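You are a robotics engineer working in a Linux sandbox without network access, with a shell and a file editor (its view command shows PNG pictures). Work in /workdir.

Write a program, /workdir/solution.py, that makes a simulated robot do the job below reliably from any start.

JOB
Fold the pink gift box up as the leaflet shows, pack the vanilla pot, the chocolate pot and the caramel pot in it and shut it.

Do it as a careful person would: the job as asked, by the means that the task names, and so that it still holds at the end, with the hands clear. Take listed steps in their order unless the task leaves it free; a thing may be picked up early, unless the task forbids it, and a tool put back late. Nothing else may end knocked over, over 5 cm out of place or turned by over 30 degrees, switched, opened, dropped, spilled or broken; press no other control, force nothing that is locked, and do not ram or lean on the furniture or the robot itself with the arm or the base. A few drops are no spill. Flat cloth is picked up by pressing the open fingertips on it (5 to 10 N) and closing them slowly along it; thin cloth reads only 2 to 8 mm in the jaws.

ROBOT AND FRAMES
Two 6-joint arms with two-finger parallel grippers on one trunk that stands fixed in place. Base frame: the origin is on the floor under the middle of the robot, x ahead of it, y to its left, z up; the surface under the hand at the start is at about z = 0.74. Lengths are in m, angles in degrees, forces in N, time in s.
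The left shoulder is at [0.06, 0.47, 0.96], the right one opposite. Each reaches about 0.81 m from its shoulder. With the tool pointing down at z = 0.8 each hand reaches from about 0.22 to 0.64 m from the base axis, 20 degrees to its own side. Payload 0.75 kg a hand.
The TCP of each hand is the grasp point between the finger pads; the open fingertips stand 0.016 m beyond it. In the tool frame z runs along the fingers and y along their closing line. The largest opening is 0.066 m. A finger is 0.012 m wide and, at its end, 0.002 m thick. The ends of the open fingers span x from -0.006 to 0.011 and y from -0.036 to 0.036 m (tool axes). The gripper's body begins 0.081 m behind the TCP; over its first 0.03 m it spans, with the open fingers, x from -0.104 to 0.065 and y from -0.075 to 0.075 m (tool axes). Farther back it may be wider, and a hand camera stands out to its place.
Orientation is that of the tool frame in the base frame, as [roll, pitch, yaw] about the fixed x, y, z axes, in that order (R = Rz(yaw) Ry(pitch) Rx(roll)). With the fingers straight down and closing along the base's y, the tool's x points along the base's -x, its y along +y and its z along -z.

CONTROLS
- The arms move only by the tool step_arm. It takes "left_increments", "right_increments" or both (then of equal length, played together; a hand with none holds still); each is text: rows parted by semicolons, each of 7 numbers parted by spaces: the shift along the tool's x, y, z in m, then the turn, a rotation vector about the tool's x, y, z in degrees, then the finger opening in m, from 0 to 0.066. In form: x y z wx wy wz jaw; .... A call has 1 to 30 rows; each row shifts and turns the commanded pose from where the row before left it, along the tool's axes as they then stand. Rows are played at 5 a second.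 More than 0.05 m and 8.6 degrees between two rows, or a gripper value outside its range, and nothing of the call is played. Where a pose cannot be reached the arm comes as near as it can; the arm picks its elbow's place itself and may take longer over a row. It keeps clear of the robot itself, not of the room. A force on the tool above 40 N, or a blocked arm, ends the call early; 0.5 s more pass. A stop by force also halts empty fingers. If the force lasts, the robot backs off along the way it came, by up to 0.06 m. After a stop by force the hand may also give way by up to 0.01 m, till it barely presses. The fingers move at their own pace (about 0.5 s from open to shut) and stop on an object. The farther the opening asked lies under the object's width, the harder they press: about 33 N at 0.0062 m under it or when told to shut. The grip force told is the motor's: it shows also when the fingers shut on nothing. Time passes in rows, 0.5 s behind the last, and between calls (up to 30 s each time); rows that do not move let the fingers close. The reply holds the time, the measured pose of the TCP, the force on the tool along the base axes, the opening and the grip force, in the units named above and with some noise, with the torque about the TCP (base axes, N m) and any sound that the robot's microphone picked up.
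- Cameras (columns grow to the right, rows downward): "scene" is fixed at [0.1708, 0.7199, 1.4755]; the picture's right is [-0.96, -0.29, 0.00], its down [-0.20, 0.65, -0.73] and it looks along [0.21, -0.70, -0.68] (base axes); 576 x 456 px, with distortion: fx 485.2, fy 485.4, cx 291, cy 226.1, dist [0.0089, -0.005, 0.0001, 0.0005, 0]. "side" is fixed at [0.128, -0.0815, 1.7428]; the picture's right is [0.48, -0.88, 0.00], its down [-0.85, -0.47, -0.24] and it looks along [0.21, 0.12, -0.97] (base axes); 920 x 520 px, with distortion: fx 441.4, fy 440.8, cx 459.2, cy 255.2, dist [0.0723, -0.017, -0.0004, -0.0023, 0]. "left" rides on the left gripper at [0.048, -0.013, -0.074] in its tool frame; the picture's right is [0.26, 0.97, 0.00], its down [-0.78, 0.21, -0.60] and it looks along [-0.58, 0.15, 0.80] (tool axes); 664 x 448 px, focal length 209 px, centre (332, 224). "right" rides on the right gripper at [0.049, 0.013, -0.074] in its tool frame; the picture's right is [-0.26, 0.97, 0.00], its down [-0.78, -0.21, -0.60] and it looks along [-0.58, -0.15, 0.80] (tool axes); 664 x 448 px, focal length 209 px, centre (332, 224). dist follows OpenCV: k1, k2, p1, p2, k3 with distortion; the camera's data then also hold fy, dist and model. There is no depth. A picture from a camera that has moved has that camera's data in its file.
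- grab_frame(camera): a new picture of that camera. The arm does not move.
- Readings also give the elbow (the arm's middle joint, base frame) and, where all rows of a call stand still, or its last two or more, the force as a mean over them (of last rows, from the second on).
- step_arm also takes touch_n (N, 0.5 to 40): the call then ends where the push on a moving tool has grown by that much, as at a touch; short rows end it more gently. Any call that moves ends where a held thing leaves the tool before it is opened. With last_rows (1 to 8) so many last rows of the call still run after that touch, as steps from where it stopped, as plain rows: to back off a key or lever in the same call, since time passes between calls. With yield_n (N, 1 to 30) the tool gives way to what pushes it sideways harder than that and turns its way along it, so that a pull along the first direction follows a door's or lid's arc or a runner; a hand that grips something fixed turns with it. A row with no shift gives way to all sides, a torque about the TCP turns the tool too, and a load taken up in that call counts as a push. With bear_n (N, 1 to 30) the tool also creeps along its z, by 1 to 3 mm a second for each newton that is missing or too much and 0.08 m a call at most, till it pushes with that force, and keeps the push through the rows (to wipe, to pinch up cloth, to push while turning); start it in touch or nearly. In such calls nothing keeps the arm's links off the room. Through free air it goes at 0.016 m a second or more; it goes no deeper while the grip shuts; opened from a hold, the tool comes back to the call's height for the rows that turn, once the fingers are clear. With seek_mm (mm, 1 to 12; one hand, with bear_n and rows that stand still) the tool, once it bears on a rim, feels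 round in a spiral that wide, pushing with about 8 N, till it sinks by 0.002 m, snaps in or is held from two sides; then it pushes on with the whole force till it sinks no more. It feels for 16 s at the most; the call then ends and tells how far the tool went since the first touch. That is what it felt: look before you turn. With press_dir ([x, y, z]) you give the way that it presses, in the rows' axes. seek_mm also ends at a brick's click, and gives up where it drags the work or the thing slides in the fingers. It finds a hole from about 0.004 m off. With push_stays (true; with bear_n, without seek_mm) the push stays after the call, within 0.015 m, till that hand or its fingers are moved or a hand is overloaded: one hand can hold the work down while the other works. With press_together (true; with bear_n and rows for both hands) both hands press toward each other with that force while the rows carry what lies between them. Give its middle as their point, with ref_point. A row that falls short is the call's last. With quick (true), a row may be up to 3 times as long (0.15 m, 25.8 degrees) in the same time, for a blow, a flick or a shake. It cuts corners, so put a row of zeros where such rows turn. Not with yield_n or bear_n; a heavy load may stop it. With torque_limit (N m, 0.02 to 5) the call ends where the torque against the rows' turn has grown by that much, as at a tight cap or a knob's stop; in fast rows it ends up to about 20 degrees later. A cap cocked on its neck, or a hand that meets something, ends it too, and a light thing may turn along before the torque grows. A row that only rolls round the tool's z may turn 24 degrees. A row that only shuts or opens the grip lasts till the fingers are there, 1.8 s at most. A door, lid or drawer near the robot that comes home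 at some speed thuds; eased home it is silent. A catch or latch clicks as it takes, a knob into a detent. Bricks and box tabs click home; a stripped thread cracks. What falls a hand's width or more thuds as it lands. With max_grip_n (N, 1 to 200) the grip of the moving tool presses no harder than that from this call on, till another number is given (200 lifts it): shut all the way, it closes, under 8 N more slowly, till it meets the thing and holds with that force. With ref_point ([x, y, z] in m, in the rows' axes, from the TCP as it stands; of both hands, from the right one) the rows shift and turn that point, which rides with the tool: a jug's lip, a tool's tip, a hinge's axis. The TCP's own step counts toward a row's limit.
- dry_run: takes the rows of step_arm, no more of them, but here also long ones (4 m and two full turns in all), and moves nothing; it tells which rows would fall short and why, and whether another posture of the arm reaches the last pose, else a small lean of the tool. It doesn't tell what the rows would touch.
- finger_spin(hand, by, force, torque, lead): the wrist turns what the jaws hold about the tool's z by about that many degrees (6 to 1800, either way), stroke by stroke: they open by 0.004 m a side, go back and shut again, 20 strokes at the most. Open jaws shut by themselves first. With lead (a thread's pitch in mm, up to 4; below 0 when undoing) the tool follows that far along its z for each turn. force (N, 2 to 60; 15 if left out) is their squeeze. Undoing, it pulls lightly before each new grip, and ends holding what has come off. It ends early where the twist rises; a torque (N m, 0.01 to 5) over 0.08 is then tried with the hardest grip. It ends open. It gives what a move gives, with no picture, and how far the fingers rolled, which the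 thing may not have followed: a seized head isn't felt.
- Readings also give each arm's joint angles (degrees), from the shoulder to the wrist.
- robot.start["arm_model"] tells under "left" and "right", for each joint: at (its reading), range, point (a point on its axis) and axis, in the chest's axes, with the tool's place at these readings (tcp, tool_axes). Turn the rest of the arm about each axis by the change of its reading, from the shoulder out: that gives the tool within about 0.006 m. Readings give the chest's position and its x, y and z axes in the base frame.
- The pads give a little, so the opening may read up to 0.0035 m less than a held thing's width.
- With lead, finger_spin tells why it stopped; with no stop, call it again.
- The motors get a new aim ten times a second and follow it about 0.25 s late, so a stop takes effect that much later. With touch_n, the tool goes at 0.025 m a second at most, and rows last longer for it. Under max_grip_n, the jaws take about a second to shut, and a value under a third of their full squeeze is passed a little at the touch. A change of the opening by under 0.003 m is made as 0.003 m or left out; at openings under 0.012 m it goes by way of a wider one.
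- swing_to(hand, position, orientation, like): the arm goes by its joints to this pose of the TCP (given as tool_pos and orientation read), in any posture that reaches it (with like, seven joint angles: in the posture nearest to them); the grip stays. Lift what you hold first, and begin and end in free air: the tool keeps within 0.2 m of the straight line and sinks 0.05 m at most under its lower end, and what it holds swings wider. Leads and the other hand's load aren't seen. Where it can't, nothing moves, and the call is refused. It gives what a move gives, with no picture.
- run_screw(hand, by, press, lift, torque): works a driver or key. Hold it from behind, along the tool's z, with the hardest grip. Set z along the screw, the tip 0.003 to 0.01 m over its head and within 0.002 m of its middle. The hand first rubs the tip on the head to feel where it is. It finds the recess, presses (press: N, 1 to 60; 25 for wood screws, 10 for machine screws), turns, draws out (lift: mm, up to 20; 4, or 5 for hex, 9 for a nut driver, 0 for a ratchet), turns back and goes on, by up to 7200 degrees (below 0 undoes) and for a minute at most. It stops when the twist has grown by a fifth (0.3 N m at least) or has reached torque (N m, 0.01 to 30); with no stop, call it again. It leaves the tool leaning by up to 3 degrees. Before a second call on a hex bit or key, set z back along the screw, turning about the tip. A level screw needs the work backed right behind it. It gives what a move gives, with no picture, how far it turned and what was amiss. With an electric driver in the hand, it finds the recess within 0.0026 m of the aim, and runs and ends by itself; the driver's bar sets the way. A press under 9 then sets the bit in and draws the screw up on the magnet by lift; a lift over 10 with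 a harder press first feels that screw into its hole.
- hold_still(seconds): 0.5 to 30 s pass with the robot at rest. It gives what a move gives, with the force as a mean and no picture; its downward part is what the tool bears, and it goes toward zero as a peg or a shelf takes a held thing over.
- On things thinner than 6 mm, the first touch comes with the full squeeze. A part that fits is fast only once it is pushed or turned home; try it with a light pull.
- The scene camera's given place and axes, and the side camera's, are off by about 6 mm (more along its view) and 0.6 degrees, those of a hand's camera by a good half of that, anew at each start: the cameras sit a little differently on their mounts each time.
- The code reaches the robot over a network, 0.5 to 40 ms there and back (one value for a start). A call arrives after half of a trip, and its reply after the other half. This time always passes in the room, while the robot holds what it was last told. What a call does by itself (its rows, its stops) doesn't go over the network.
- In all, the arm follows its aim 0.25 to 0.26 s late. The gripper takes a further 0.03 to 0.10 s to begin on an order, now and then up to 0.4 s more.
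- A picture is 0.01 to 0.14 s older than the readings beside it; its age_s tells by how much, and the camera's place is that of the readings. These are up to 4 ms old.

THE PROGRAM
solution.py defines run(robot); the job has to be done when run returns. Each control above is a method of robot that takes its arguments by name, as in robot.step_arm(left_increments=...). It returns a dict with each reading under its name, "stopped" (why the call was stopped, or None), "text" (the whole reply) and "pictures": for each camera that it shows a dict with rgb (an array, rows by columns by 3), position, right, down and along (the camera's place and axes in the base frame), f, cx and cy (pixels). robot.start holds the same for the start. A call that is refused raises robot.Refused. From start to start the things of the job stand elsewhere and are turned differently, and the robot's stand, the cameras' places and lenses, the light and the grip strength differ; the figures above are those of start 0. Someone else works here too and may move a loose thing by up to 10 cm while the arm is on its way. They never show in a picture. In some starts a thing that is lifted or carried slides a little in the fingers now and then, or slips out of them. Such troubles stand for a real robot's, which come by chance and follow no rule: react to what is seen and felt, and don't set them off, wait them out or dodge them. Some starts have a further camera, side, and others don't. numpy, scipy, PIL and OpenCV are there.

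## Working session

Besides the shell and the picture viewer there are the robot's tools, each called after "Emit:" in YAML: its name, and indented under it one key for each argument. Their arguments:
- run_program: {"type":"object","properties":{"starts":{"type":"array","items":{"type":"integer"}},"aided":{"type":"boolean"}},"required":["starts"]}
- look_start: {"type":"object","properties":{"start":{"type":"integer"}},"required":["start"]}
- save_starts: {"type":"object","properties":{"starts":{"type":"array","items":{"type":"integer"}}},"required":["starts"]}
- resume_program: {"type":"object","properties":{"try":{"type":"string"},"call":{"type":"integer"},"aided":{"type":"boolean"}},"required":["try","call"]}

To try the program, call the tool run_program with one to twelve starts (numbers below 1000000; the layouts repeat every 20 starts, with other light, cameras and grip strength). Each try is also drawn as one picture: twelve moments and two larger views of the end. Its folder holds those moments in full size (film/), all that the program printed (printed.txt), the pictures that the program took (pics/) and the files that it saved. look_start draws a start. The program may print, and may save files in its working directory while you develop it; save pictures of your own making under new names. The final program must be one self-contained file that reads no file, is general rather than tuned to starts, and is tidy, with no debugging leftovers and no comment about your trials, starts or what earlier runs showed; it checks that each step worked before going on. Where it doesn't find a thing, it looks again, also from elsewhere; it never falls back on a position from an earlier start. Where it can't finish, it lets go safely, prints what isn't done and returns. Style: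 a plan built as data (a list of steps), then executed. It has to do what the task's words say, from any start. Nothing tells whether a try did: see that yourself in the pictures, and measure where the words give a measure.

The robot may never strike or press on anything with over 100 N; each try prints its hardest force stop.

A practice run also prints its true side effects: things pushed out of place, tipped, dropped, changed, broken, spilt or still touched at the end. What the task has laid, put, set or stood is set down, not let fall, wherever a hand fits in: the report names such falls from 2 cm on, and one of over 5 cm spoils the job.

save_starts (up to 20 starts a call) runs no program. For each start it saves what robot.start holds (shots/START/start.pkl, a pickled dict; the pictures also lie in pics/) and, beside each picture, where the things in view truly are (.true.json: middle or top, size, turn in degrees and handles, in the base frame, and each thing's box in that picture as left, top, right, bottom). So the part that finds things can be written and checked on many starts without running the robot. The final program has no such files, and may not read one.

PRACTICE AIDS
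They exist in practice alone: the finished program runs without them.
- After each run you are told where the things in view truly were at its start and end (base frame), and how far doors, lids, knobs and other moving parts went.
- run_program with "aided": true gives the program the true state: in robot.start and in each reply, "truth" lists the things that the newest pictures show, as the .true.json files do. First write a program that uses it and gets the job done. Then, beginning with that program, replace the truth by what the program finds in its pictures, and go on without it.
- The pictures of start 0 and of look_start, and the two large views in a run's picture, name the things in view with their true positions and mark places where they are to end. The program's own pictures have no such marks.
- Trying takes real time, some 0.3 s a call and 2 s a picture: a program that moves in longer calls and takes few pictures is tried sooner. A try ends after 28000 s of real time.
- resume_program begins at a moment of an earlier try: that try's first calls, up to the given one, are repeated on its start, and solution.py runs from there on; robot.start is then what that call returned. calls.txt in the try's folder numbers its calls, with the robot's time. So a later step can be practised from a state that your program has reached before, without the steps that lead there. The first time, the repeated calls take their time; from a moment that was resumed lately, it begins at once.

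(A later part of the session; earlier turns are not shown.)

```bash
cd /workdir && ls && ls src dev && wc -l src/*.py && cat src/p1_model.py
```

```text
dev
pics
runs
shots
solution.py
src
start0
dev:
__pycache__
an1.py
an2.py
an3.py
an4.py
an5.py
box0.py
build.py
built.py
built_095.py
c1_model.py
c2_vision.py
c3_arm.py
cam.py
caprect.pkl
capres.pkl
caps1.py
caps2.py
caps3.py
caps4.py
caps5.py
caps5.txt
capset.pkl
dbg.py
ed1.py
ed2.py
fing.py
fk.py
flat.png
kin.py
lab.py
last.sh
lib0.py
lib1.py
m_scene.png
mkcaps.py
mont.py
off.py
ov.py
r1.py
r2.py
r3.py
r4.py
r5.py
reach1.py
rp.py
s2.py
s3.py
show.py
sk.py
sm.sh
st.sh
stub.py
sub.py
t.png
t1.py
t2.png
t2.py
t3.py
t4.py
t5.py
test1.py
v1.py

src:
__pycache__
p1_model.py
p2_vision.py
p3_arm.py
p4_worker.py
p5_skills.py
p6_ends.py
p7_pots.py
p8_lid.py
p9_plan.py
  279 src/p1_model.py
  388 src/p2_vision.py
  192 src/p3_arm.py
  247 src/p4_worker.py
  241 src/p5_skills.py
  157 src/p6_ends.py
  167 src/p7_pots.py
  150 src/p8_lid.py
   75 src/p9_plan.py
 1896 total
from collections import namedtuple
from contextlib import suppress

import cv2
import numpy as np
from scipy.signal import fftconvolve
from scipy.spatial import ConvexHull
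from scipy.spatial.transform import Rotation

MM = 0.001
HANDS = LEFT, RIGHT = "left", "right"
SIDE, OTHER = {LEFT: -1, RIGHT: 1}, {LEFT: RIGHT, RIGHT: LEFT}
TABLE_Z = 0.74
U, V, W = np.eye(3)
inv, norm = np.linalg.inv, np.linalg.norm


class Trouble(Exception):
    """A move or a look did not go as planned."""


class Slip(Trouble):
    """What was between the fingers has left them."""


# ---------------------------------------------------------------- geometry

def cos(degrees):
    return np.cos(np.radians(degrees))


def sin(degrees):
    return np.sin(np.radians(degrees))


def ramp(first, last, stride):
    """Values after the first up to the last, at most a stride apart."""
    return np.linspace(first, last, int(np.max(np.abs(np.subtract(last, first))) / stride) + 2)[1:]


def unit(v):
    v = np.asarray(v, float)
    return v / (norm(v, axis=-1, keepdims=True) + 1e-12)


def turn(rotvec):
    return cv2.Rodrigues(np.asarray(rotvec, float))[0]


def turn_of(matrix):
    return Rotation.from_matrix(matrix[:3, :3]).as_rotvec()


def frame(position=(0, 0, 0), axes=np.eye(3)):
    pose = np.eye(4)
    pose[:3, :3], pose[:3, 3] = axes, position
    return pose


def hinge(point, axis, angle):
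    axes = turn(axis * angle)
    return frame(point - axes @ point, axes)


def apply(pose, points):
    return np.asarray(points) @ pose[:3, :3].T + pose[:3, 3]


def twists_of(pose):
    """Six rows (spin, velocity): shifts along the pose's axes, then turns about them."""
    axes = pose[:3, :3].T
    return np.block([[np.zeros((3, 3)), axes], [axes, np.cross(pose[:3, 3], axes)]])


def nudge(six):
    return frame(six[:3], turn(six[3:]))


def lattice(*values):
    return np.stack(np.meshgrid(*values, indexing="ij"), -1).reshape(-1, len(values)).astype(float)


# ---------------------------------------------------------------- the box
# Box frame: u to the right, v to the back, w up, from the table under the floor's middle.

CARD = 1.5 * MM


class Panel:
    def __init__(self, name, parent, outline, mirror=(1, 1)):
        """The outline (mm, on the flat blank) begins with the crease to the parent."""
        self.name, self.parent = name, parent
        flat = np.array(outline, float) * mirror * MM
        self.outline = np.c_[flat, np.full(len(flat), CARD / 2)]
        self.middle = self.outline.mean(0)
        along = unit(np.roll(self.outline, -1, 0) - self.outline)
        outward = np.cross(along, W)
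        self.outward = outward * np.sign(((self.outline - self.middle) * outward).sum(1))[:, None]
        self.pivot, self.axis = self.outline[0], np.cross(-self.outward[0], W)

    def covers(self, points):
        return (points @ self.outward.T <= (self.outline * self.outward).sum(1)).all(-1)


def make_panels():
    wall = [(-103.5, 51), (103.5, 51), (103.5, 106.8), (-103.5, 106.8)]
    ear = [(103.5, 53.8), (103.5, 105), (126, 104.7), (151, 90.3), (151, 56.5), (148.5, 54)]
    wing = [(97.5, 202), (97.5, 108), (110, 112), (124, 121.5), (136.5, 136), (146.8, 153), (146.8, 185)]
    tuck = [(94.2, 206), (94.2, 238), (91.5, 247), (85, 254), (76, 257)]
    panels = [
        Panel("floor", None, [(-105.8, -51), (105.8, -51), (105.8, 51), (-105.8, 51)]),
        Panel("front", "floor", wall, (1, -1)),
        Panel("back", "floor", wall),
        Panel("lid", "back", [(-97.5, 106.8), (97.5, 106.8), (97.5, 206), (-97.5, 206)]),
        Panel("tuck", "lid", [(-94.2, 206)] + tuck + [(-u, v) for u, v in tuck[:0:-1]]),
    ]
    for side, s in zip(HANDS, (-1, 1)):
        panels += [
            Panel(side + " front ear", "front", ear, (s, -1)),
            Panel(side + " back ear", "back", ear, (s, 1)),
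            Panel(side + " outer", "floor", [(105.8, -51.5), (105.8, 51.5), (161.7, 51.5), (161.7, -51.5)], (s, 1)),
            Panel(side + " top", side + " outer", [(161.7, -49), (161.7, 49), (166.7, 49), (166.7, -49)], (s, 1)),
            Panel(side + " inner", side + " top", [(166.7, -49), (166.7, 49), (221, 46), (221, -46)], (s, 1)),
            Panel(side + " wing", "lid", wing, (s, 1)),
        ]
    return panels


PANELS = make_panels()
INDEX = {p.name: i for i, p in enumerate(PANELS)}
BROAD = np.array([not p.name.endswith("top") for p in PANELS[1:]])


def make_carries():
    """carries[i, j]: folding panel i takes panel j along."""
    carries = np.eye(len(PANELS), dtype=bool)
    for j, panel in enumerate(PANELS[1:], 1):
        carries[:, j] |= carries[:, INDEX[panel.parent]]
    return carries


CARRIES = make_carries()


def panel_poses(base, angles):
    poses = [base]
    for panel, angle in zip(PANELS[1:], angles):
        poses.append(poses[INDEX[panel.parent]] @ hinge(panel.pivot, panel.axis, angle))
    return np.array(poses)


def make_rims(spacing=4 * MM):
    """Points along all panel borders: place, outward way, panel, and the panel joined there (or -1)."""
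    rims = []
    for i, panel in enumerate(PANELS):
        for k, (a, b) in enumerate(zip(panel.outline, np.roll(panel.outline, -1, 0))):
            count = int(norm(b - a) / spacing)
            for share in (np.arange(count) + 0.5) / max(count, 1):
                point = a + share * (b - a)
                probe = point + panel.outward[k] * 0.5 * MM
                joined = [j for j, other in enumerate(PANELS) if j != i and other.covers(probe)]
                thumb_notch = panel.name == "front" and k == 2 and abs(point[0]) < 11 * MM
                tab = panel.name.endswith("inner") and k == 2 and abs(point[1]) < 10 * MM
                if not (thumb_notch or tab):
                    rims.append((point, panel.outward[k], i, joined[0] if joined else -1))
    return [np.array(column) for column in zip(*rims)]


def make_faces(spacing=7 * MM):
    """Points spread over the blank, and the panel of each."""
    steps = np.arange(-40, 40) * spacing
    points = lattice(steps, steps, [CARD / 2])
    owners = np.array([panel.covers(points) for panel in PANELS])
    return points[owners.any(0)], owners.argmax(0)[owners.any(0)]


RIM_POINT, RIM_OUT, RIM_PANEL, RIM_JOINED = make_rims()
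FACE_POINT, FACE_PANEL = make_faces()


def folded(poses, points, panels):
    """Where points of the flat blank lie when its panels have these poses."""
    return np.einsum("nij,nj->ni", poses[panels, :3, :3], points) + poses[panels, :3, 3]


def ray_hits(poses, eye, points):
    """For each panel and point: where the ray from the eye meets the panel (1 at the point), else inf."""
    hits = np.full((len(PANELS), len(points)), np.inf)
    for i, (panel, pose) in enumerate(zip(PANELS, poses)):
        back = inv(pose)
        start = apply(back, eye)
        way = apply(back, points) - start
        reach = (CARD / 2 - start[2]) / (way[:, 2] + 1e-12)
        inside = panel.covers(start + reach[:, None] * way) & (reach > 0)
        hits[i, inside] = reach[inside]
    return hits


# ---------------------------------------------------------------- the pots

POT_RADIUS, CAP_RADIUS, POT_HEIGHT, BOARD_HEIGHT = 24.5 * MM, 23.5 * MM, 43 * MM, 10 * MM
RING = np.c_[cos(np.arange(0, 360, 15)), sin(np.arange(0, 360, 15)), np.zeros(24)]
POT_SKIN = np.vstack([RING * POT_RADIUS, RING * POT_RADIUS / 2, RING * POT_RADIUS - POT_HEIGHT * W])


# ---------------------------------------------------------------- the robot

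TIP = frame(np.array([3.3, 0, 17.5]) * MM)
FINGER = np.array([(8.3, 0, 17.5), (-1.6, 0, 17.5), (8.3, 2.5, 17.5), (-1.6, 2.5, 17.5), (20, 26.5, -38),
                   (-22, 26.5, -38), (-27, 7, -50), (-27, 27, -50), (25, 7.5, -54), (25, 27, -54)]) * MM
CARRIAGE = lattice((-20, 20), (7.5, 28), (-54, -71)) * MM
BODY = [lattice((-30, 28), (-75, 75), (-81, -105)) * MM, lattice((-104, -55), (-22, 22), (-85, -140)) * MM,
        lattice((-60, 30), (-28, 28), (-100, -190)) * MM, lattice((30, 65), (-26, 26), (-66, -98)) * MM]
FINGER_EDGES = np.array([[(-2.8, 0.5, 14.2), (-23.8, 6.4, -42.4)], [(6.3, 0.2, 17.5), (0.4, 0.2, 17.5)],
                         [(8.4, 4.2, 15.0), (14.5, 16.8, -14.9)]]) * MM
JAW_PLANES = [ConvexHull(part).equations for part in (FINGER, CARRIAGE)]
BODY_PLANES = [np.unique(ConvexHull(part).equations.round(6), axis=0) for part in BODY]
NEAREST_X = 0.175


def hand_parts(jaw):
    """The hand's convex parts in the tool frame: two fingers, their carriages, then the body."""
    return [(part + (0, jaw / 2, 0)) * (1, s, 1) for part in (FINGER, CARRIAGE) for s in (-1, 1)] + BODY


def clearance(tool, jaw, points):
    """The least gap between a hand and these points, the table or the robot's own base."""
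    local = apply(inv(tool), points)
    beside = np.c_[local[:, 0], np.abs(local[:, 1]) - jaw / 2, local[:, 2]]
    pairs = [(beside, planes) for planes in JAW_PLANES] + [(local, planes) for planes in BODY_PLANES]
    lowest = apply(tool, np.vstack(hand_parts(jaw))).min(0)
    return min(lowest[0] - NEAREST_X, lowest[2] - TABLE_Z,
               *((planes[:, :3] @ near.T + planes[:, 3:]).max(0).min() for near, planes in pairs))


class Chain:
    """The six moving joints of one arm."""
    JOINTS = [0, 1, 3, 4, 5, 6]

    def __init__(self, model, chest):
        self.rest = np.radians(model["at"])[self.JOINTS]
        self.limits = np.radians(model["range"])[self.JOINTS]
        self.safe_limits = self.limits + np.radians([3, -3])
        self.safe_limits[[2, 4], 0] = np.radians([22, 6])
        self.points = apply(chest, np.array(model["point"])[self.JOINTS])
        self.axes = unit(np.array(model["axis"])[self.JOINTS]) @ chest[:3, :3].T
        self.tool = chest @ frame(model["tcp"], Rotation.from_matrix(np.transpose(model["tool_axes"])).as_matrix())

    def forward(self, joints):
        """Tool pose, and a point and the axis of each joint."""
        pose, points, axes = np.eye(4), [], []
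        for point, axis, angle in zip(self.points, self.axes, joints - self.rest):
            points.append(apply(pose, point))
            axes.append(pose[:3, :3] @ axis)
            pose = pose @ hinge(point, axis, angle)
        return pose @ self.tool, np.array(points), np.array(axes)

    def solve(self, goal, joints, safe=False):
        """Joint angles near the given ones for a tool pose, and by how much they miss it (m).
        Safe ones keep off the joints' ends, the stretched elbow and the straight wrist."""
        joints, limits = np.array(joints, float), self.safe_limits if safe else self.limits
        for _ in range(50):
            pose, points, axes = self.forward(joints)
            miss = np.r_[goal[:3, 3] - pose[:3, 3], 0.2 * turn_of(goal[:3, :3] @ pose[:3, :3].T)]
            if norm(miss) < 2e-5:
                break
            jacobian = np.vstack([np.cross(axes, pose[:3, 3] - points).T, 0.2 * axes.T])
            step = jacobian.T @ np.linalg.solve(jacobian @ jacobian.T + 2e-5 * np.eye(6), miss)
            joints = np.clip(joints + step * min(1, 0.25 / np.abs(step).max()), *limits.T)
        return joints, norm(miss)

    def posture(self, goal):
        """Joint angles for a tool pose, with the elbow up and the wrist unflipped."""
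        way = goal[:3, 3] - 0.15 * goal[:3, 2] - self.points[0]
        side = np.sign(self.points[0][1])
        seed = np.r_[-side * np.arctan2(way[1], way[0]), np.radians([25, 100, 0, 55, 0])]
        seed[5] = turn_of(inv(self.forward(seed)[0]) @ goal) @ self.tool[:3, :3].T @ self.axes[5]
        tries = [self.solve(goal, seed + (0, 0, 0, 0, 0, shift), True) for shift in (0, -2 * np.pi * np.sign(seed[5]))]
        return min(tries, key=lambda found: found[1])[0]
```

```bash
cd /workdir && cat src/p2_vision.py
```

```text
from p1_model import *


# ---------------------------------------------------------------- seeing

class Picture:
    """One camera picture, with the arms' state at that moment."""

    def __init__(self, camera, data, joints, jaws):
        self.camera, self.rgb, self.joints, self.jaws = camera, data["rgb"], joints, jaws
        axes = Rotation.from_matrix(np.c_[data["right"], data["down"], data["along"]]).as_matrix()
        self.told = frame(data["position"], axes)
        self.focal = np.array([data["f"], data.get("fy", data["f"])])
        self.centre = np.array([data["cx"], data["cy"]]) - 0.5
        self.lens = data.get("dist", np.zeros(5))
        self.size = np.array(self.rgb.shape[1::-1])
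        red, green, blue = cv2.split(np.log(cv2.GaussianBlur(self.rgb.astype(np.float32), (0, 0), 0.7) + 8))
        self.light = (red + green + blue) / 3
        self.hue = cv2.merge([red - green, blue - green])
        self.pink = self.pinkness()
        self.colour = cv2.merge([self.light, red - green, blue - green])
        self.clear, self.matches = None, np.zeros((0, 2), int)

    def pinkness(self):
        """0 to 1 for each pixel, scaled to the card's colour in this picture."""
        magenta, blue = self.hue.sum(2), self.hue[..., 1]
        sure = (magenta > 0.25) & (blue > 0.03) & (self.hue[..., 0] > 0.1) & (self.light > 4.2)
        level = np.median(magenta[sure]) if sure.sum() > 200 else 0.45
        return np.clip((magenta + 0.1) / (0.85 * level + 0.1), 0, 1).astype(np.float32)

    def project(self, pose, points):
        local = apply(inv(pose), points)
        depth = local[..., 2]
        x, y = np.moveaxis(np.clip(local[..., :2] / np.maximum(depth, 1e-3)[..., None], -30, 30), -1, 0)
        k1, k2, p1, p2, _ = self.lens
        r2 = np.minimum(x * x + y * y, 2.5)
        gain = 1 + k1 * r2 + k2 * r2 * r2
        bent = np.stack([x * gain + 2 * p1 * x * y + p2 * (r2 + 2 * x * x),
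                         y * gain + 2 * p2 * x * y + p1 * (r2 + 2 * y * y)], -1)
        return bent * self.focal + self.centre, depth

    def ray(self, pose, pixels):
        matrix = np.array([[self.focal[0], 0, self.centre[0]], [0, self.focal[1], self.centre[1]], [0, 0, 1]])
        flat = cv2.undistortPoints(np.array(pixels, float).reshape(-1, 1, 2), matrix, np.array(self.lens, float))
        return np.c_[flat[:, 0], np.ones(len(flat))] @ pose[:3, :3].T

    def fill(self, mask, pose, points, value=1):
        """Paint the convex hull of the points, cut off in front of the lens."""
        depth = apply(inv(pose), points)[:, 2] - 0.008
        ahead, behind = depth > 0, depth <= 0
        if ahead.any():
            share = depth[ahead][:, None] / (depth[ahead][:, None] - depth[behind])
            cuts = points[ahead][:, None] + share[..., None] * (points[behind] - points[ahead][:, None])
            pixels = self.project(pose, np.vstack([points[ahead], cuts.reshape(-1, 3)]))[0]
            cv2.fillConvexPoly(mask, cv2.convexHull(np.round(pixels).astype(np.int32)), value)


def sample(image, pixels, outside=0.0):
    pixels = np.asarray(pixels, np.float32)
    shape = pixels.shape[:-1]
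    pixels = pixels.reshape(shape[0], -1, 2)
    values = cv2.remap(image, pixels, None, cv2.INTER_LINEAR, borderMode=cv2.BORDER_CONSTANT, borderValue=outside)
    return values.reshape(shape + image.shape[2:])


def strongest(score, offsets, window):
    """Sub-pixel place and height of the best peak in each row, near ones preferred."""
    rows = np.arange(len(score))[:, None]
    near = np.exp(-0.5 * (offsets / (0.7 * window[:, None])) ** 2) * (np.abs(offsets) <= window[:, None])
    best = (score * near).argmax(1)[:, None]
    around = np.clip(best + np.arange(-3, 4), 0, len(offsets) - 1)
    peak = score[rows, around].max(1)
    weight = np.maximum(score[rows, around] - 0.5 * peak[:, None], 0) + 1e-9
    return (weight * offsets[around]).sum(1) / weight.sum(1), peak


Fit = namedtuple("Fit", "score match belief found")
Cap = namedtuple("Cap", "score place colour")


class Tracker:
    """One Gaussian estimate of the box's place and folds, the joints' offsets and the cameras' mounts."""
    BOX, FOLDS = np.arange(6), np.arange(6, 22)
    OFFSETS = {"left": np.arange(22, 28), "right": np.arange(28, 34)}
    PLAY = {"left": np.arange(34, 40), "right": np.arange(40, 46)}
    MOUNT = {name: np.arange(46, 52) + 6 * i for i, name in enumerate(("left", "right", "scene", "side"))}
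    PLAY_SPREAD = np.r_[[0.6 * MM] * 3, np.radians([0.15] * 3)]

    def __init__(self, chains):
        self.chains, self.pots, self.loose = chains, {}, BROAD.copy()
        self.x, spread = np.zeros(70), np.full(70, 1e-4)
        self.x[2], spread[2] = TABLE_Z, 1 * MM
        for hand in HANDS:
            spread[self.OFFSETS[hand]] = np.radians([0.9, 0.6, 0.9, 1.8, 2.0, 2.0])
            spread[self.PLAY[hand]] = self.PLAY_SPREAD
            spread[self.MOUNT[hand]] = np.r_[[3.5 * MM] * 3, np.radians([0.25] * 3)]
        for name in ("scene", "side"):
            spread[self.MOUNT[name]] = np.r_[5 * MM, 5 * MM, 12 * MM, np.radians([0.5] * 3)]
        self.cov = np.diag(spread ** 2)

    # ---- what is believed

    def box(self):
        return frame(self.x[:3], turn((0, 0, self.x[5])) @ turn((self.x[3], self.x[4], 0)))

    def desk(self):
        """The box's frame as it would lie flat on the table."""
        return frame(self.x[:3], turn((0, 0, self.x[5])))

    def poses(self):
        return panel_poses(self.box(), self.x[self.FOLDS])

    def faces(self):
        return folded(self.poses(), FACE_POINT, FACE_PANEL)

    def angle(self, name):
        return np.degrees(self.x[5 + INDEX[name]])

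    def tool(self, hand, joints):
        return self.chains[hand].forward(joints + self.x[self.OFFSETS[hand]])[0] @ nudge(self.x[self.PLAY[hand]])

    def eye(self, picture):
        name = picture.camera
        if name not in HANDS:
            return picture.told @ nudge(self.x[self.MOUNT[name]])
        mount = inv(self.chains[name].forward(picture.joints[name])[0]) @ picture.told
        return self.tool(name, picture.joints[name]) @ mount @ nudge(self.x[self.MOUNT[name]])

    # ---- changing the belief by hand

    def belief(self):
        return self.x.copy(), self.cov.copy()

    def believe(self, belief):
        self.x, self.cov = (part.copy() for part in belief)

    def reset(self, indices, spread, values=None):
        self.cov[indices, :] = self.cov[:, indices] = 0
        self.cov[indices, indices] = np.square(spread)
        if values is not None:
            self.x[indices] = values

    def expect(self, name, angle, spread):
        self.reset(5 + INDEX[name], np.radians(spread), np.radians(angle))

    def lock(self, name, angle):
        self.expect(name, angle, 0.7)
        self.loose[INDEX[name] - 1] = False

    def bent_folds(self):
        return [p.name for p, loose in zip(PANELS[1:], self.loose) if loose and abs(self.angle(p.name)) > 8]

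    def loosen(self, shift):
        """The box may have slid by about that much (m), and its loose folds may have crept."""
        self.cov[[0, 1, 5], [0, 1, 5]] += np.square([shift, shift, shift / 0.12])
        creep = np.where(np.abs(self.x[self.FOLDS]) > np.radians(8), 1.5, 0.6) * self.loose
        self.cov[self.FOLDS, self.FOLDS] += np.radians(creep) ** 2

    # ---- measuring

    def clear_view(self, picture, pots=()):
        """1 where neither an arm nor one of these pots can be in the picture."""
        eye, mask = self.eye(picture), np.zeros(picture.size[::-1], np.uint8)
        for hand in HANDS:
            tool, parts = self.tool(hand, picture.joints[hand]), hand_parts(picture.jaws[hand])
            for part in parts[:5] if hand == picture.camera else parts:
                picture.fill(mask, eye, apply(tool, part))
            if hand != picture.camera:
                points = self.chains[hand].forward(picture.joints[hand] + self.x[self.OFFSETS[hand]])[1]
                cube = lattice(*[(-0.033, 0.033)] * 3)
                for a, b in ((1, 2), (2, 4), (4, 5)):
                    picture.fill(mask, eye, np.vstack([points[a] + cube, points[b] + cube]))
        for cap in pots:
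            picture.fill(mask, eye, cap + POT_SKIN)
        return (1 - cv2.dilate(mask, np.ones((7, 7), np.uint8))).astype(np.float32)

    def rims_in_view(self, picture, only=None):
        """The visible border points: place, pixel, way across the edge, panel, and whether card lies behind."""
        eye, poses = self.eye(picture), self.poses()
        keep = np.ones(len(RIM_PANEL), bool) if only is None else only[RIM_PANEL]
        panel, joined, pose = RIM_PANEL[keep], RIM_JOINED[keep], poses[RIM_PANEL[keep]]
        point = folded(poses, RIM_POINT[keep], panel)
        out, normal = np.einsum("nij,nj->ni", pose[:, :3, :3], RIM_OUT[keep]), pose[:, :3, 2]
        sight = unit(eye[:3, 3] - point)
        facing = (sight * normal).sum(1)
        other = poses[joined][:, :3, 2]
        flat = (joined >= 0) & ((normal * other).sum(1) > np.cos(np.radians(25)))
        hollow = (joined >= 0) & (facing > 0) & ((sight * other).sum(1) > 0)
        hits = ray_hits(poses, eye[:3, 3], point - out * MM)
        hits[panel, np.arange(len(panel))] = np.inf
        point = point + np.sign(facing)[:, None] * normal * CARD / 2
        pixel, depth = picture.project(eye, point)
        along = unit(picture.project(eye, point + np.cross(out, normal) * MM)[0] - pixel)
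        across = np.c_[along[:, 1], -along[:, 0]]
        across *= np.sign(((picture.project(eye, point + out * MM)[0] - pixel) * across).sum(1))[:, None]
        seen = (~flat & ~hollow & (hits.min(0) > 1) & (np.abs(facing) > 0.05) & (depth > 0.02)
                & (np.abs(pixel - picture.size / 2) < picture.size / 2 - 3).all(1))
        point, pixel, across, panel, depth = (a[seen] for a in (point, pixel, across, panel, depth))
        if not seen.any():
            return point, pixel, across, panel, np.zeros(0, bool)
        beyond = eye[:3, 3] + picture.ray(eye, pixel + 3 * across) * depth[:, None]
        return point, pixel, across, panel, np.isfinite(ray_hits(poses, eye[:3, 3], beyond).min(0))

    @staticmethod
    def edge_scores(picture, pixel, across, on_card, offsets):
        """How much each place along each search line looks like a border of the card."""
        step = offsets[1] - offsets[0]
        gap = int(round(2.5 / step))
        wide = offsets[0] + step * (np.arange(len(offsets) + gap) - gap / 2)
        line = pixel[:, None] + wide[None, :, None] * across[:, None]
        side = np.c_[across[:, 1], -across[:, 0]][:, None] * 1.5
        pink, light = (sum(sample(image, line + k * side) for k in (-1, 0, 1)) / 3
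                       for image in (picture.pink, picture.light))
        free = sample(picture.clear, line) > 0.99
        usable = free[:, gap:] & free[:, :-gap]
        colour = np.maximum(pink[:, :-gap] - pink[:, gap:], 0)
        shade = np.abs(light[:, :-gap] - light[:, gap:]) * (pink[:, :-gap] > 0.55)
        return np.where(on_card[:, None], np.tanh(shade * 5), colour) * usable, usable

    @staticmethod
    def leverage(picture, eye, point, across):
        """Rows that turn a twist of the point into its shift in pixels across the edge."""
        pixel = picture.project(eye, point)[0]
        slope = np.stack([((picture.project(eye, point + d * 1e-5)[0] - pixel) * across).sum(1) / 1e-5
                          for d in np.eye(3)], 1)
        return np.c_[np.cross(point, slope), slope]

    def box_rows(self, picture, point, across, panel):
        name, eye, poses = picture.camera, self.eye(picture), self.poses()
        lever = self.leverage(picture, eye, point, across)
        rows = np.zeros((len(point), len(self.x)))
        rows[:, :3] = lever[:, 3:]
        rows[:, 3:6] = lever @ twists_of(self.desk())[3:].T
        for i, fold in enumerate(PANELS[1:], 1):
            axis = poses[i][:3, :3] @ fold.axis
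            rows[:, 5 + i] = lever @ np.r_[axis, np.cross(apply(poses[i], fold.pivot), axis)] * CARRIES[i, panel]
        rows[:, self.MOUNT[name]] = -lever @ twists_of(eye).T
        if name in HANDS:
            tool, points, axes = self.chains[name].forward(picture.joints[name] + self.x[self.OFFSETS[name]])
            rows[:, self.OFFSETS[name]] = -lever @ np.c_[axes, np.cross(points, axes)].T
            rows[:, self.PLAY[name]] = -lever @ twists_of(tool).T
        return rows

    def window(self, rows, cov, widest):
        return np.clip(2.5 * np.sqrt(((rows @ cov) * rows).sum(1)), 3, widest)

    def measure_box(self, picture, cov, widest):
        point, pixel, across, panel, on_card = self.rims_in_view(picture)
        if not len(point):
            return np.zeros((0, len(self.x))), np.zeros(0), np.zeros(0), np.zeros(0)
        rows = self.box_rows(picture, point, across, panel)
        window = self.window(rows, cov, widest)
        offsets = np.arange(-np.ceil(window.max()), np.ceil(window.max()) + 0.1, 0.5)
        score, usable = self.edge_scores(picture, pixel, across, on_card, offsets)
        shift, peak = strongest(score, offsets, window)
        weight = (peak > 0.25) * np.where(on_card, 0.5, 1.0) * np.minimum(peak * 2, 1)
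        picture.matches = np.c_[panel, (weight > 0) & (np.abs(shift) < 2)][usable[:, len(offsets) // 2] & ~on_card]
        return rows, shift, weight, window

    def measure_fingers(self, picture, cov, widest):
        """The fingers' own edges tell how the hand's camera sits on its mount."""
        hand = picture.camera
        eye, tool = self.eye(picture), self.tool(hand, picture.joints[hand])
        share = np.linspace(0, 1, 10)[:, None]
        jaw = np.array([0, picture.jaws[hand] / 2, 0])
        parts = [(((a + share * (b - a)) + jaw) * (1, s, 1), np.tile((b - a) * (1, s, 1), (10, 1)),
                  np.tile((jaw + (2 * MM, 4 * MM, -8 * MM)) * (1, s, 1), (10, 1)))
                 for a, b in FINGER_EDGES for s in (-1, 1)]
        point, along, core = (np.vstack(column) for column in zip(*parts))
        pixel = picture.project(eye, apply(tool, point))[0]
        along = unit(picture.project(eye, apply(tool, point + along * 0.01))[0] - pixel)
        across = np.c_[along[:, 1], -along[:, 0]]
        across *= np.sign(((pixel - picture.project(eye, apply(tool, core))[0]) * across).sum(1))[:, None]
        rows = np.zeros((len(point), len(self.x)))
        rows[:, self.MOUNT[hand]] = -self.leverage(picture, eye, apply(tool, point), across) @ twists_of(eye).T
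        window = self.window(rows, cov, widest)
        offsets = np.arange(-np.ceil(window.max()), np.ceil(window.max()) + 0.1, 0.5)
        red = cv2.GaussianBlur(picture.rgb[..., 0].astype(np.float32), (0, 0), 0.6)
        inner, outer = (sample(red, pixel[:, None] + (offsets + d)[None, :, None] * across[:, None]) for d in (-1, 1))
        shift, peak = strongest(np.maximum(outer - inner, 0), offsets, window)
        return rows, shift, (peak > 25) * 2.0, window

    def fit(self, pictures, measure, widths):
        """Iterated, outlier-proof update of the belief from the edges that measure finds."""
        prior, cov = self.x.copy(), self.cov.copy()
        scale = np.sqrt(np.diag(cov))
        known = inv(cov / np.outer(scale, scale))
        for widest in widths:
            rows, shift, weight, window = (np.concatenate(c) for c in zip(*(measure(p, cov, widest) for p in pictures)))
            rows, change = rows * scale, np.zeros(len(scale))
            for tightness in (1.0, 0.7, 0.45, 0.3, 0.3, 0.3):
                slack = np.maximum(window * tightness, 0.8)
                trust = weight / (1 + ((shift - rows @ change) / slack) ** 2) ** 2 / (4 * slack ** 2)
                total = known + rows.T @ (rows * trust[:, None])
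                change = np.linalg.solve(total, rows.T @ (trust * shift) - known @ ((self.x - prior) / scale))
            self.x = self.x + change * scale
        self.cov = inv(total) * np.outer(scale, scale)
        self.cov = (self.cov + self.cov.T) / 2

    def seat_camera(self, picture):
        self.fit([picture], self.measure_fingers, (20, 10, 5, 3, 3))

    def update(self, pictures, widest=30):
        """Fit the belief to the pictures. Gives the share of the box's outline that is where it is believed."""
        for picture in pictures:
            if picture.camera in HANDS:
                self.reset(self.PLAY[picture.camera], self.PLAY_SPREAD, 0)
            picture.clear = self.clear_view(picture, self.pots.values())
        widths = [w for w in (45, 45, 30, 30, 20, 20, 12, 12, 7, 5, 3, 3, 3) if w <= widest]
        self.fit(pictures, self.measure_box, widths)
        matches = np.concatenate([picture.matches[:, 1] for picture in pictures])
        return (matches.sum() + 8) / (len(matches) + 8)

    # ---- searching

    def search_box(self, pictures, cell=5 * MM, layer=15 * MM):
        """Put the box, folded as believed, where on the table it covers the most pink."""
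        shape = apply(inv(self.desk()), self.faces())[::3]
        xs, ys, rim = np.arange(-0.12, 0.86, cell), np.arange(-0.5, 0.72, cell), 60
        zs = TABLE_Z + np.arange(0, shape[:, 2].max() + layer, layer)
        points = lattice(xs, ys, zs).reshape(len(xs), len(ys), len(zs), 3)
        worth = sum(sample((2 * p.pink - 1.1) * self.clear_view(p), p.project(self.eye(p), points)[0]) for p in pictures)
        worth, found = np.ascontiguousarray(np.moveaxis(worth, 2, 0)), []
        for yaw in np.radians(np.arange(-180, 1, 3)):
            cells = np.round(shape @ turn(yaw * W).T / (cell, cell, layer)).astype(int)
            cover = sum(worth[max(k, 0), rim + i:i - rim, rim + j:j - rim] for i, j, k in cells)
            i, j = np.unravel_index(cover.argmax(), cover.shape)
            found.append((cover.max(), xs[rim + i], ys[rim + j], yaw))
        self.reset([0, 1, 5], [10 * MM, 10 * MM, np.radians(3)], max(found)[1:])

    def agreement(self, picture):
        """How well the belief fits the picture: borders that are there, less card that is not."""
        pixel, depth = picture.project(self.eye(picture), self.faces())
        missing = (sample(picture.pink, pixel) < 0.4) * sample(picture.clear, pixel)
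        score = -0.5 * missing[depth > 0.02].sum()
        _, pixel, across, _, on_card = self.rims_in_view(picture)
        if len(pixel):
            edges, usable = self.edge_scores(picture, pixel, across, on_card, np.arange(-2, 2.1, 0.5))
            score += ((edges.max(1) - 0.3) * usable.all(1)).sum()
        return score

    def locate(self, pictures, likely, former):
        """Update the belief after work on some folds. Each lies at its likely angle or, if that doesn't fit,
        is sought from there to its former ones. Gives the score, the share of the outline found, and the belief."""
        start = self.belief()

        def trial(angles):
            self.believe(start)
            for name, angle in angles.items():
                self.expect(name, angle, 5)
            match = self.update(pictures)
            odds = sum(3 * np.log(1 + ((self.angle(name) - angle) / 8) ** 2) for name, angle in likely.items())
            found = np.concatenate([picture.matches for picture in pictures])
            return Fit(sum(map(self.agreement, pictures)) - odds, match, self.belief(), found)

        best = trial(likely)
        for name in sorted(likely, key=INDEX.get):
            own = best.found[best.found[:, 0] == INDEX[name], 1]
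            if len(own) < 12 or own.mean() < 0.85 or best.match < 0.8:
                self.believe(best.belief)
                angles, span = {other: self.angle(other) for other in likely}, np.r_[former[name], likely[name]]
                others = [trial({**angles, name: angle}) for angle in ramp(span.min() - 20, span.max() + 12, 13)]
                best = max([best] + others, key=lambda fit: fit.score)
        self.believe(best.belief)
        return best

    def caps_in(self, picture, middle, reach, least):
        """Pot caps around a point and at its height: round edges with a smooth inside."""
        steps = np.arange(-reach - 0.03, reach + 0.03, MM)
        points = middle + lattice(steps, steps, [0]).reshape(len(steps), len(steps), 3)
        pixel, depth = picture.project(self.eye(picture), points)
        colour = cv2.GaussianBlur(sample(picture.colour, pixel), (0, 0), 0.8)
        clear = sample(self.clear_view(picture), pixel) * (depth > 0.02)
        down, right = np.gradient(colour, axis=(0, 1))
        power = (down ** 2 + right ** 2).sum(2)
        edge = ((down + 1j * right) ** 2).sum(2) / (power + 0.015 ** 2) * clear
        offset = np.arange(-28, 29)[:, None] + 1j * np.arange(-28, 29)
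        ring, disc = np.exp(-(np.abs(offset) - CAP_RADIUS / MM) ** 2), np.abs(offset) < 20

        def gather(image, kernel):
            return fftconvolve(image, kernel / np.abs(kernel).sum(), "same").real

        rim = gather(edge, ring * np.exp(-2j * np.angle(offset))) / np.maximum(gather(clear, ring), 0.75)
        score = (rim - gather(np.where(clear > 0.5, power / (power + 0.06 ** 2), 0.3), disc)) * clear
        peaks = (score > least) & (score == cv2.dilate(score, np.ones((25, 25))))
        peaks &= np.abs(points - middle).max(2) <= reach
        own = cv2.blur(colour, (15, 15))
        return [Cap(score[i, j], points[i, j], own[i, j]) for i, j in np.argwhere(peaks)]
```

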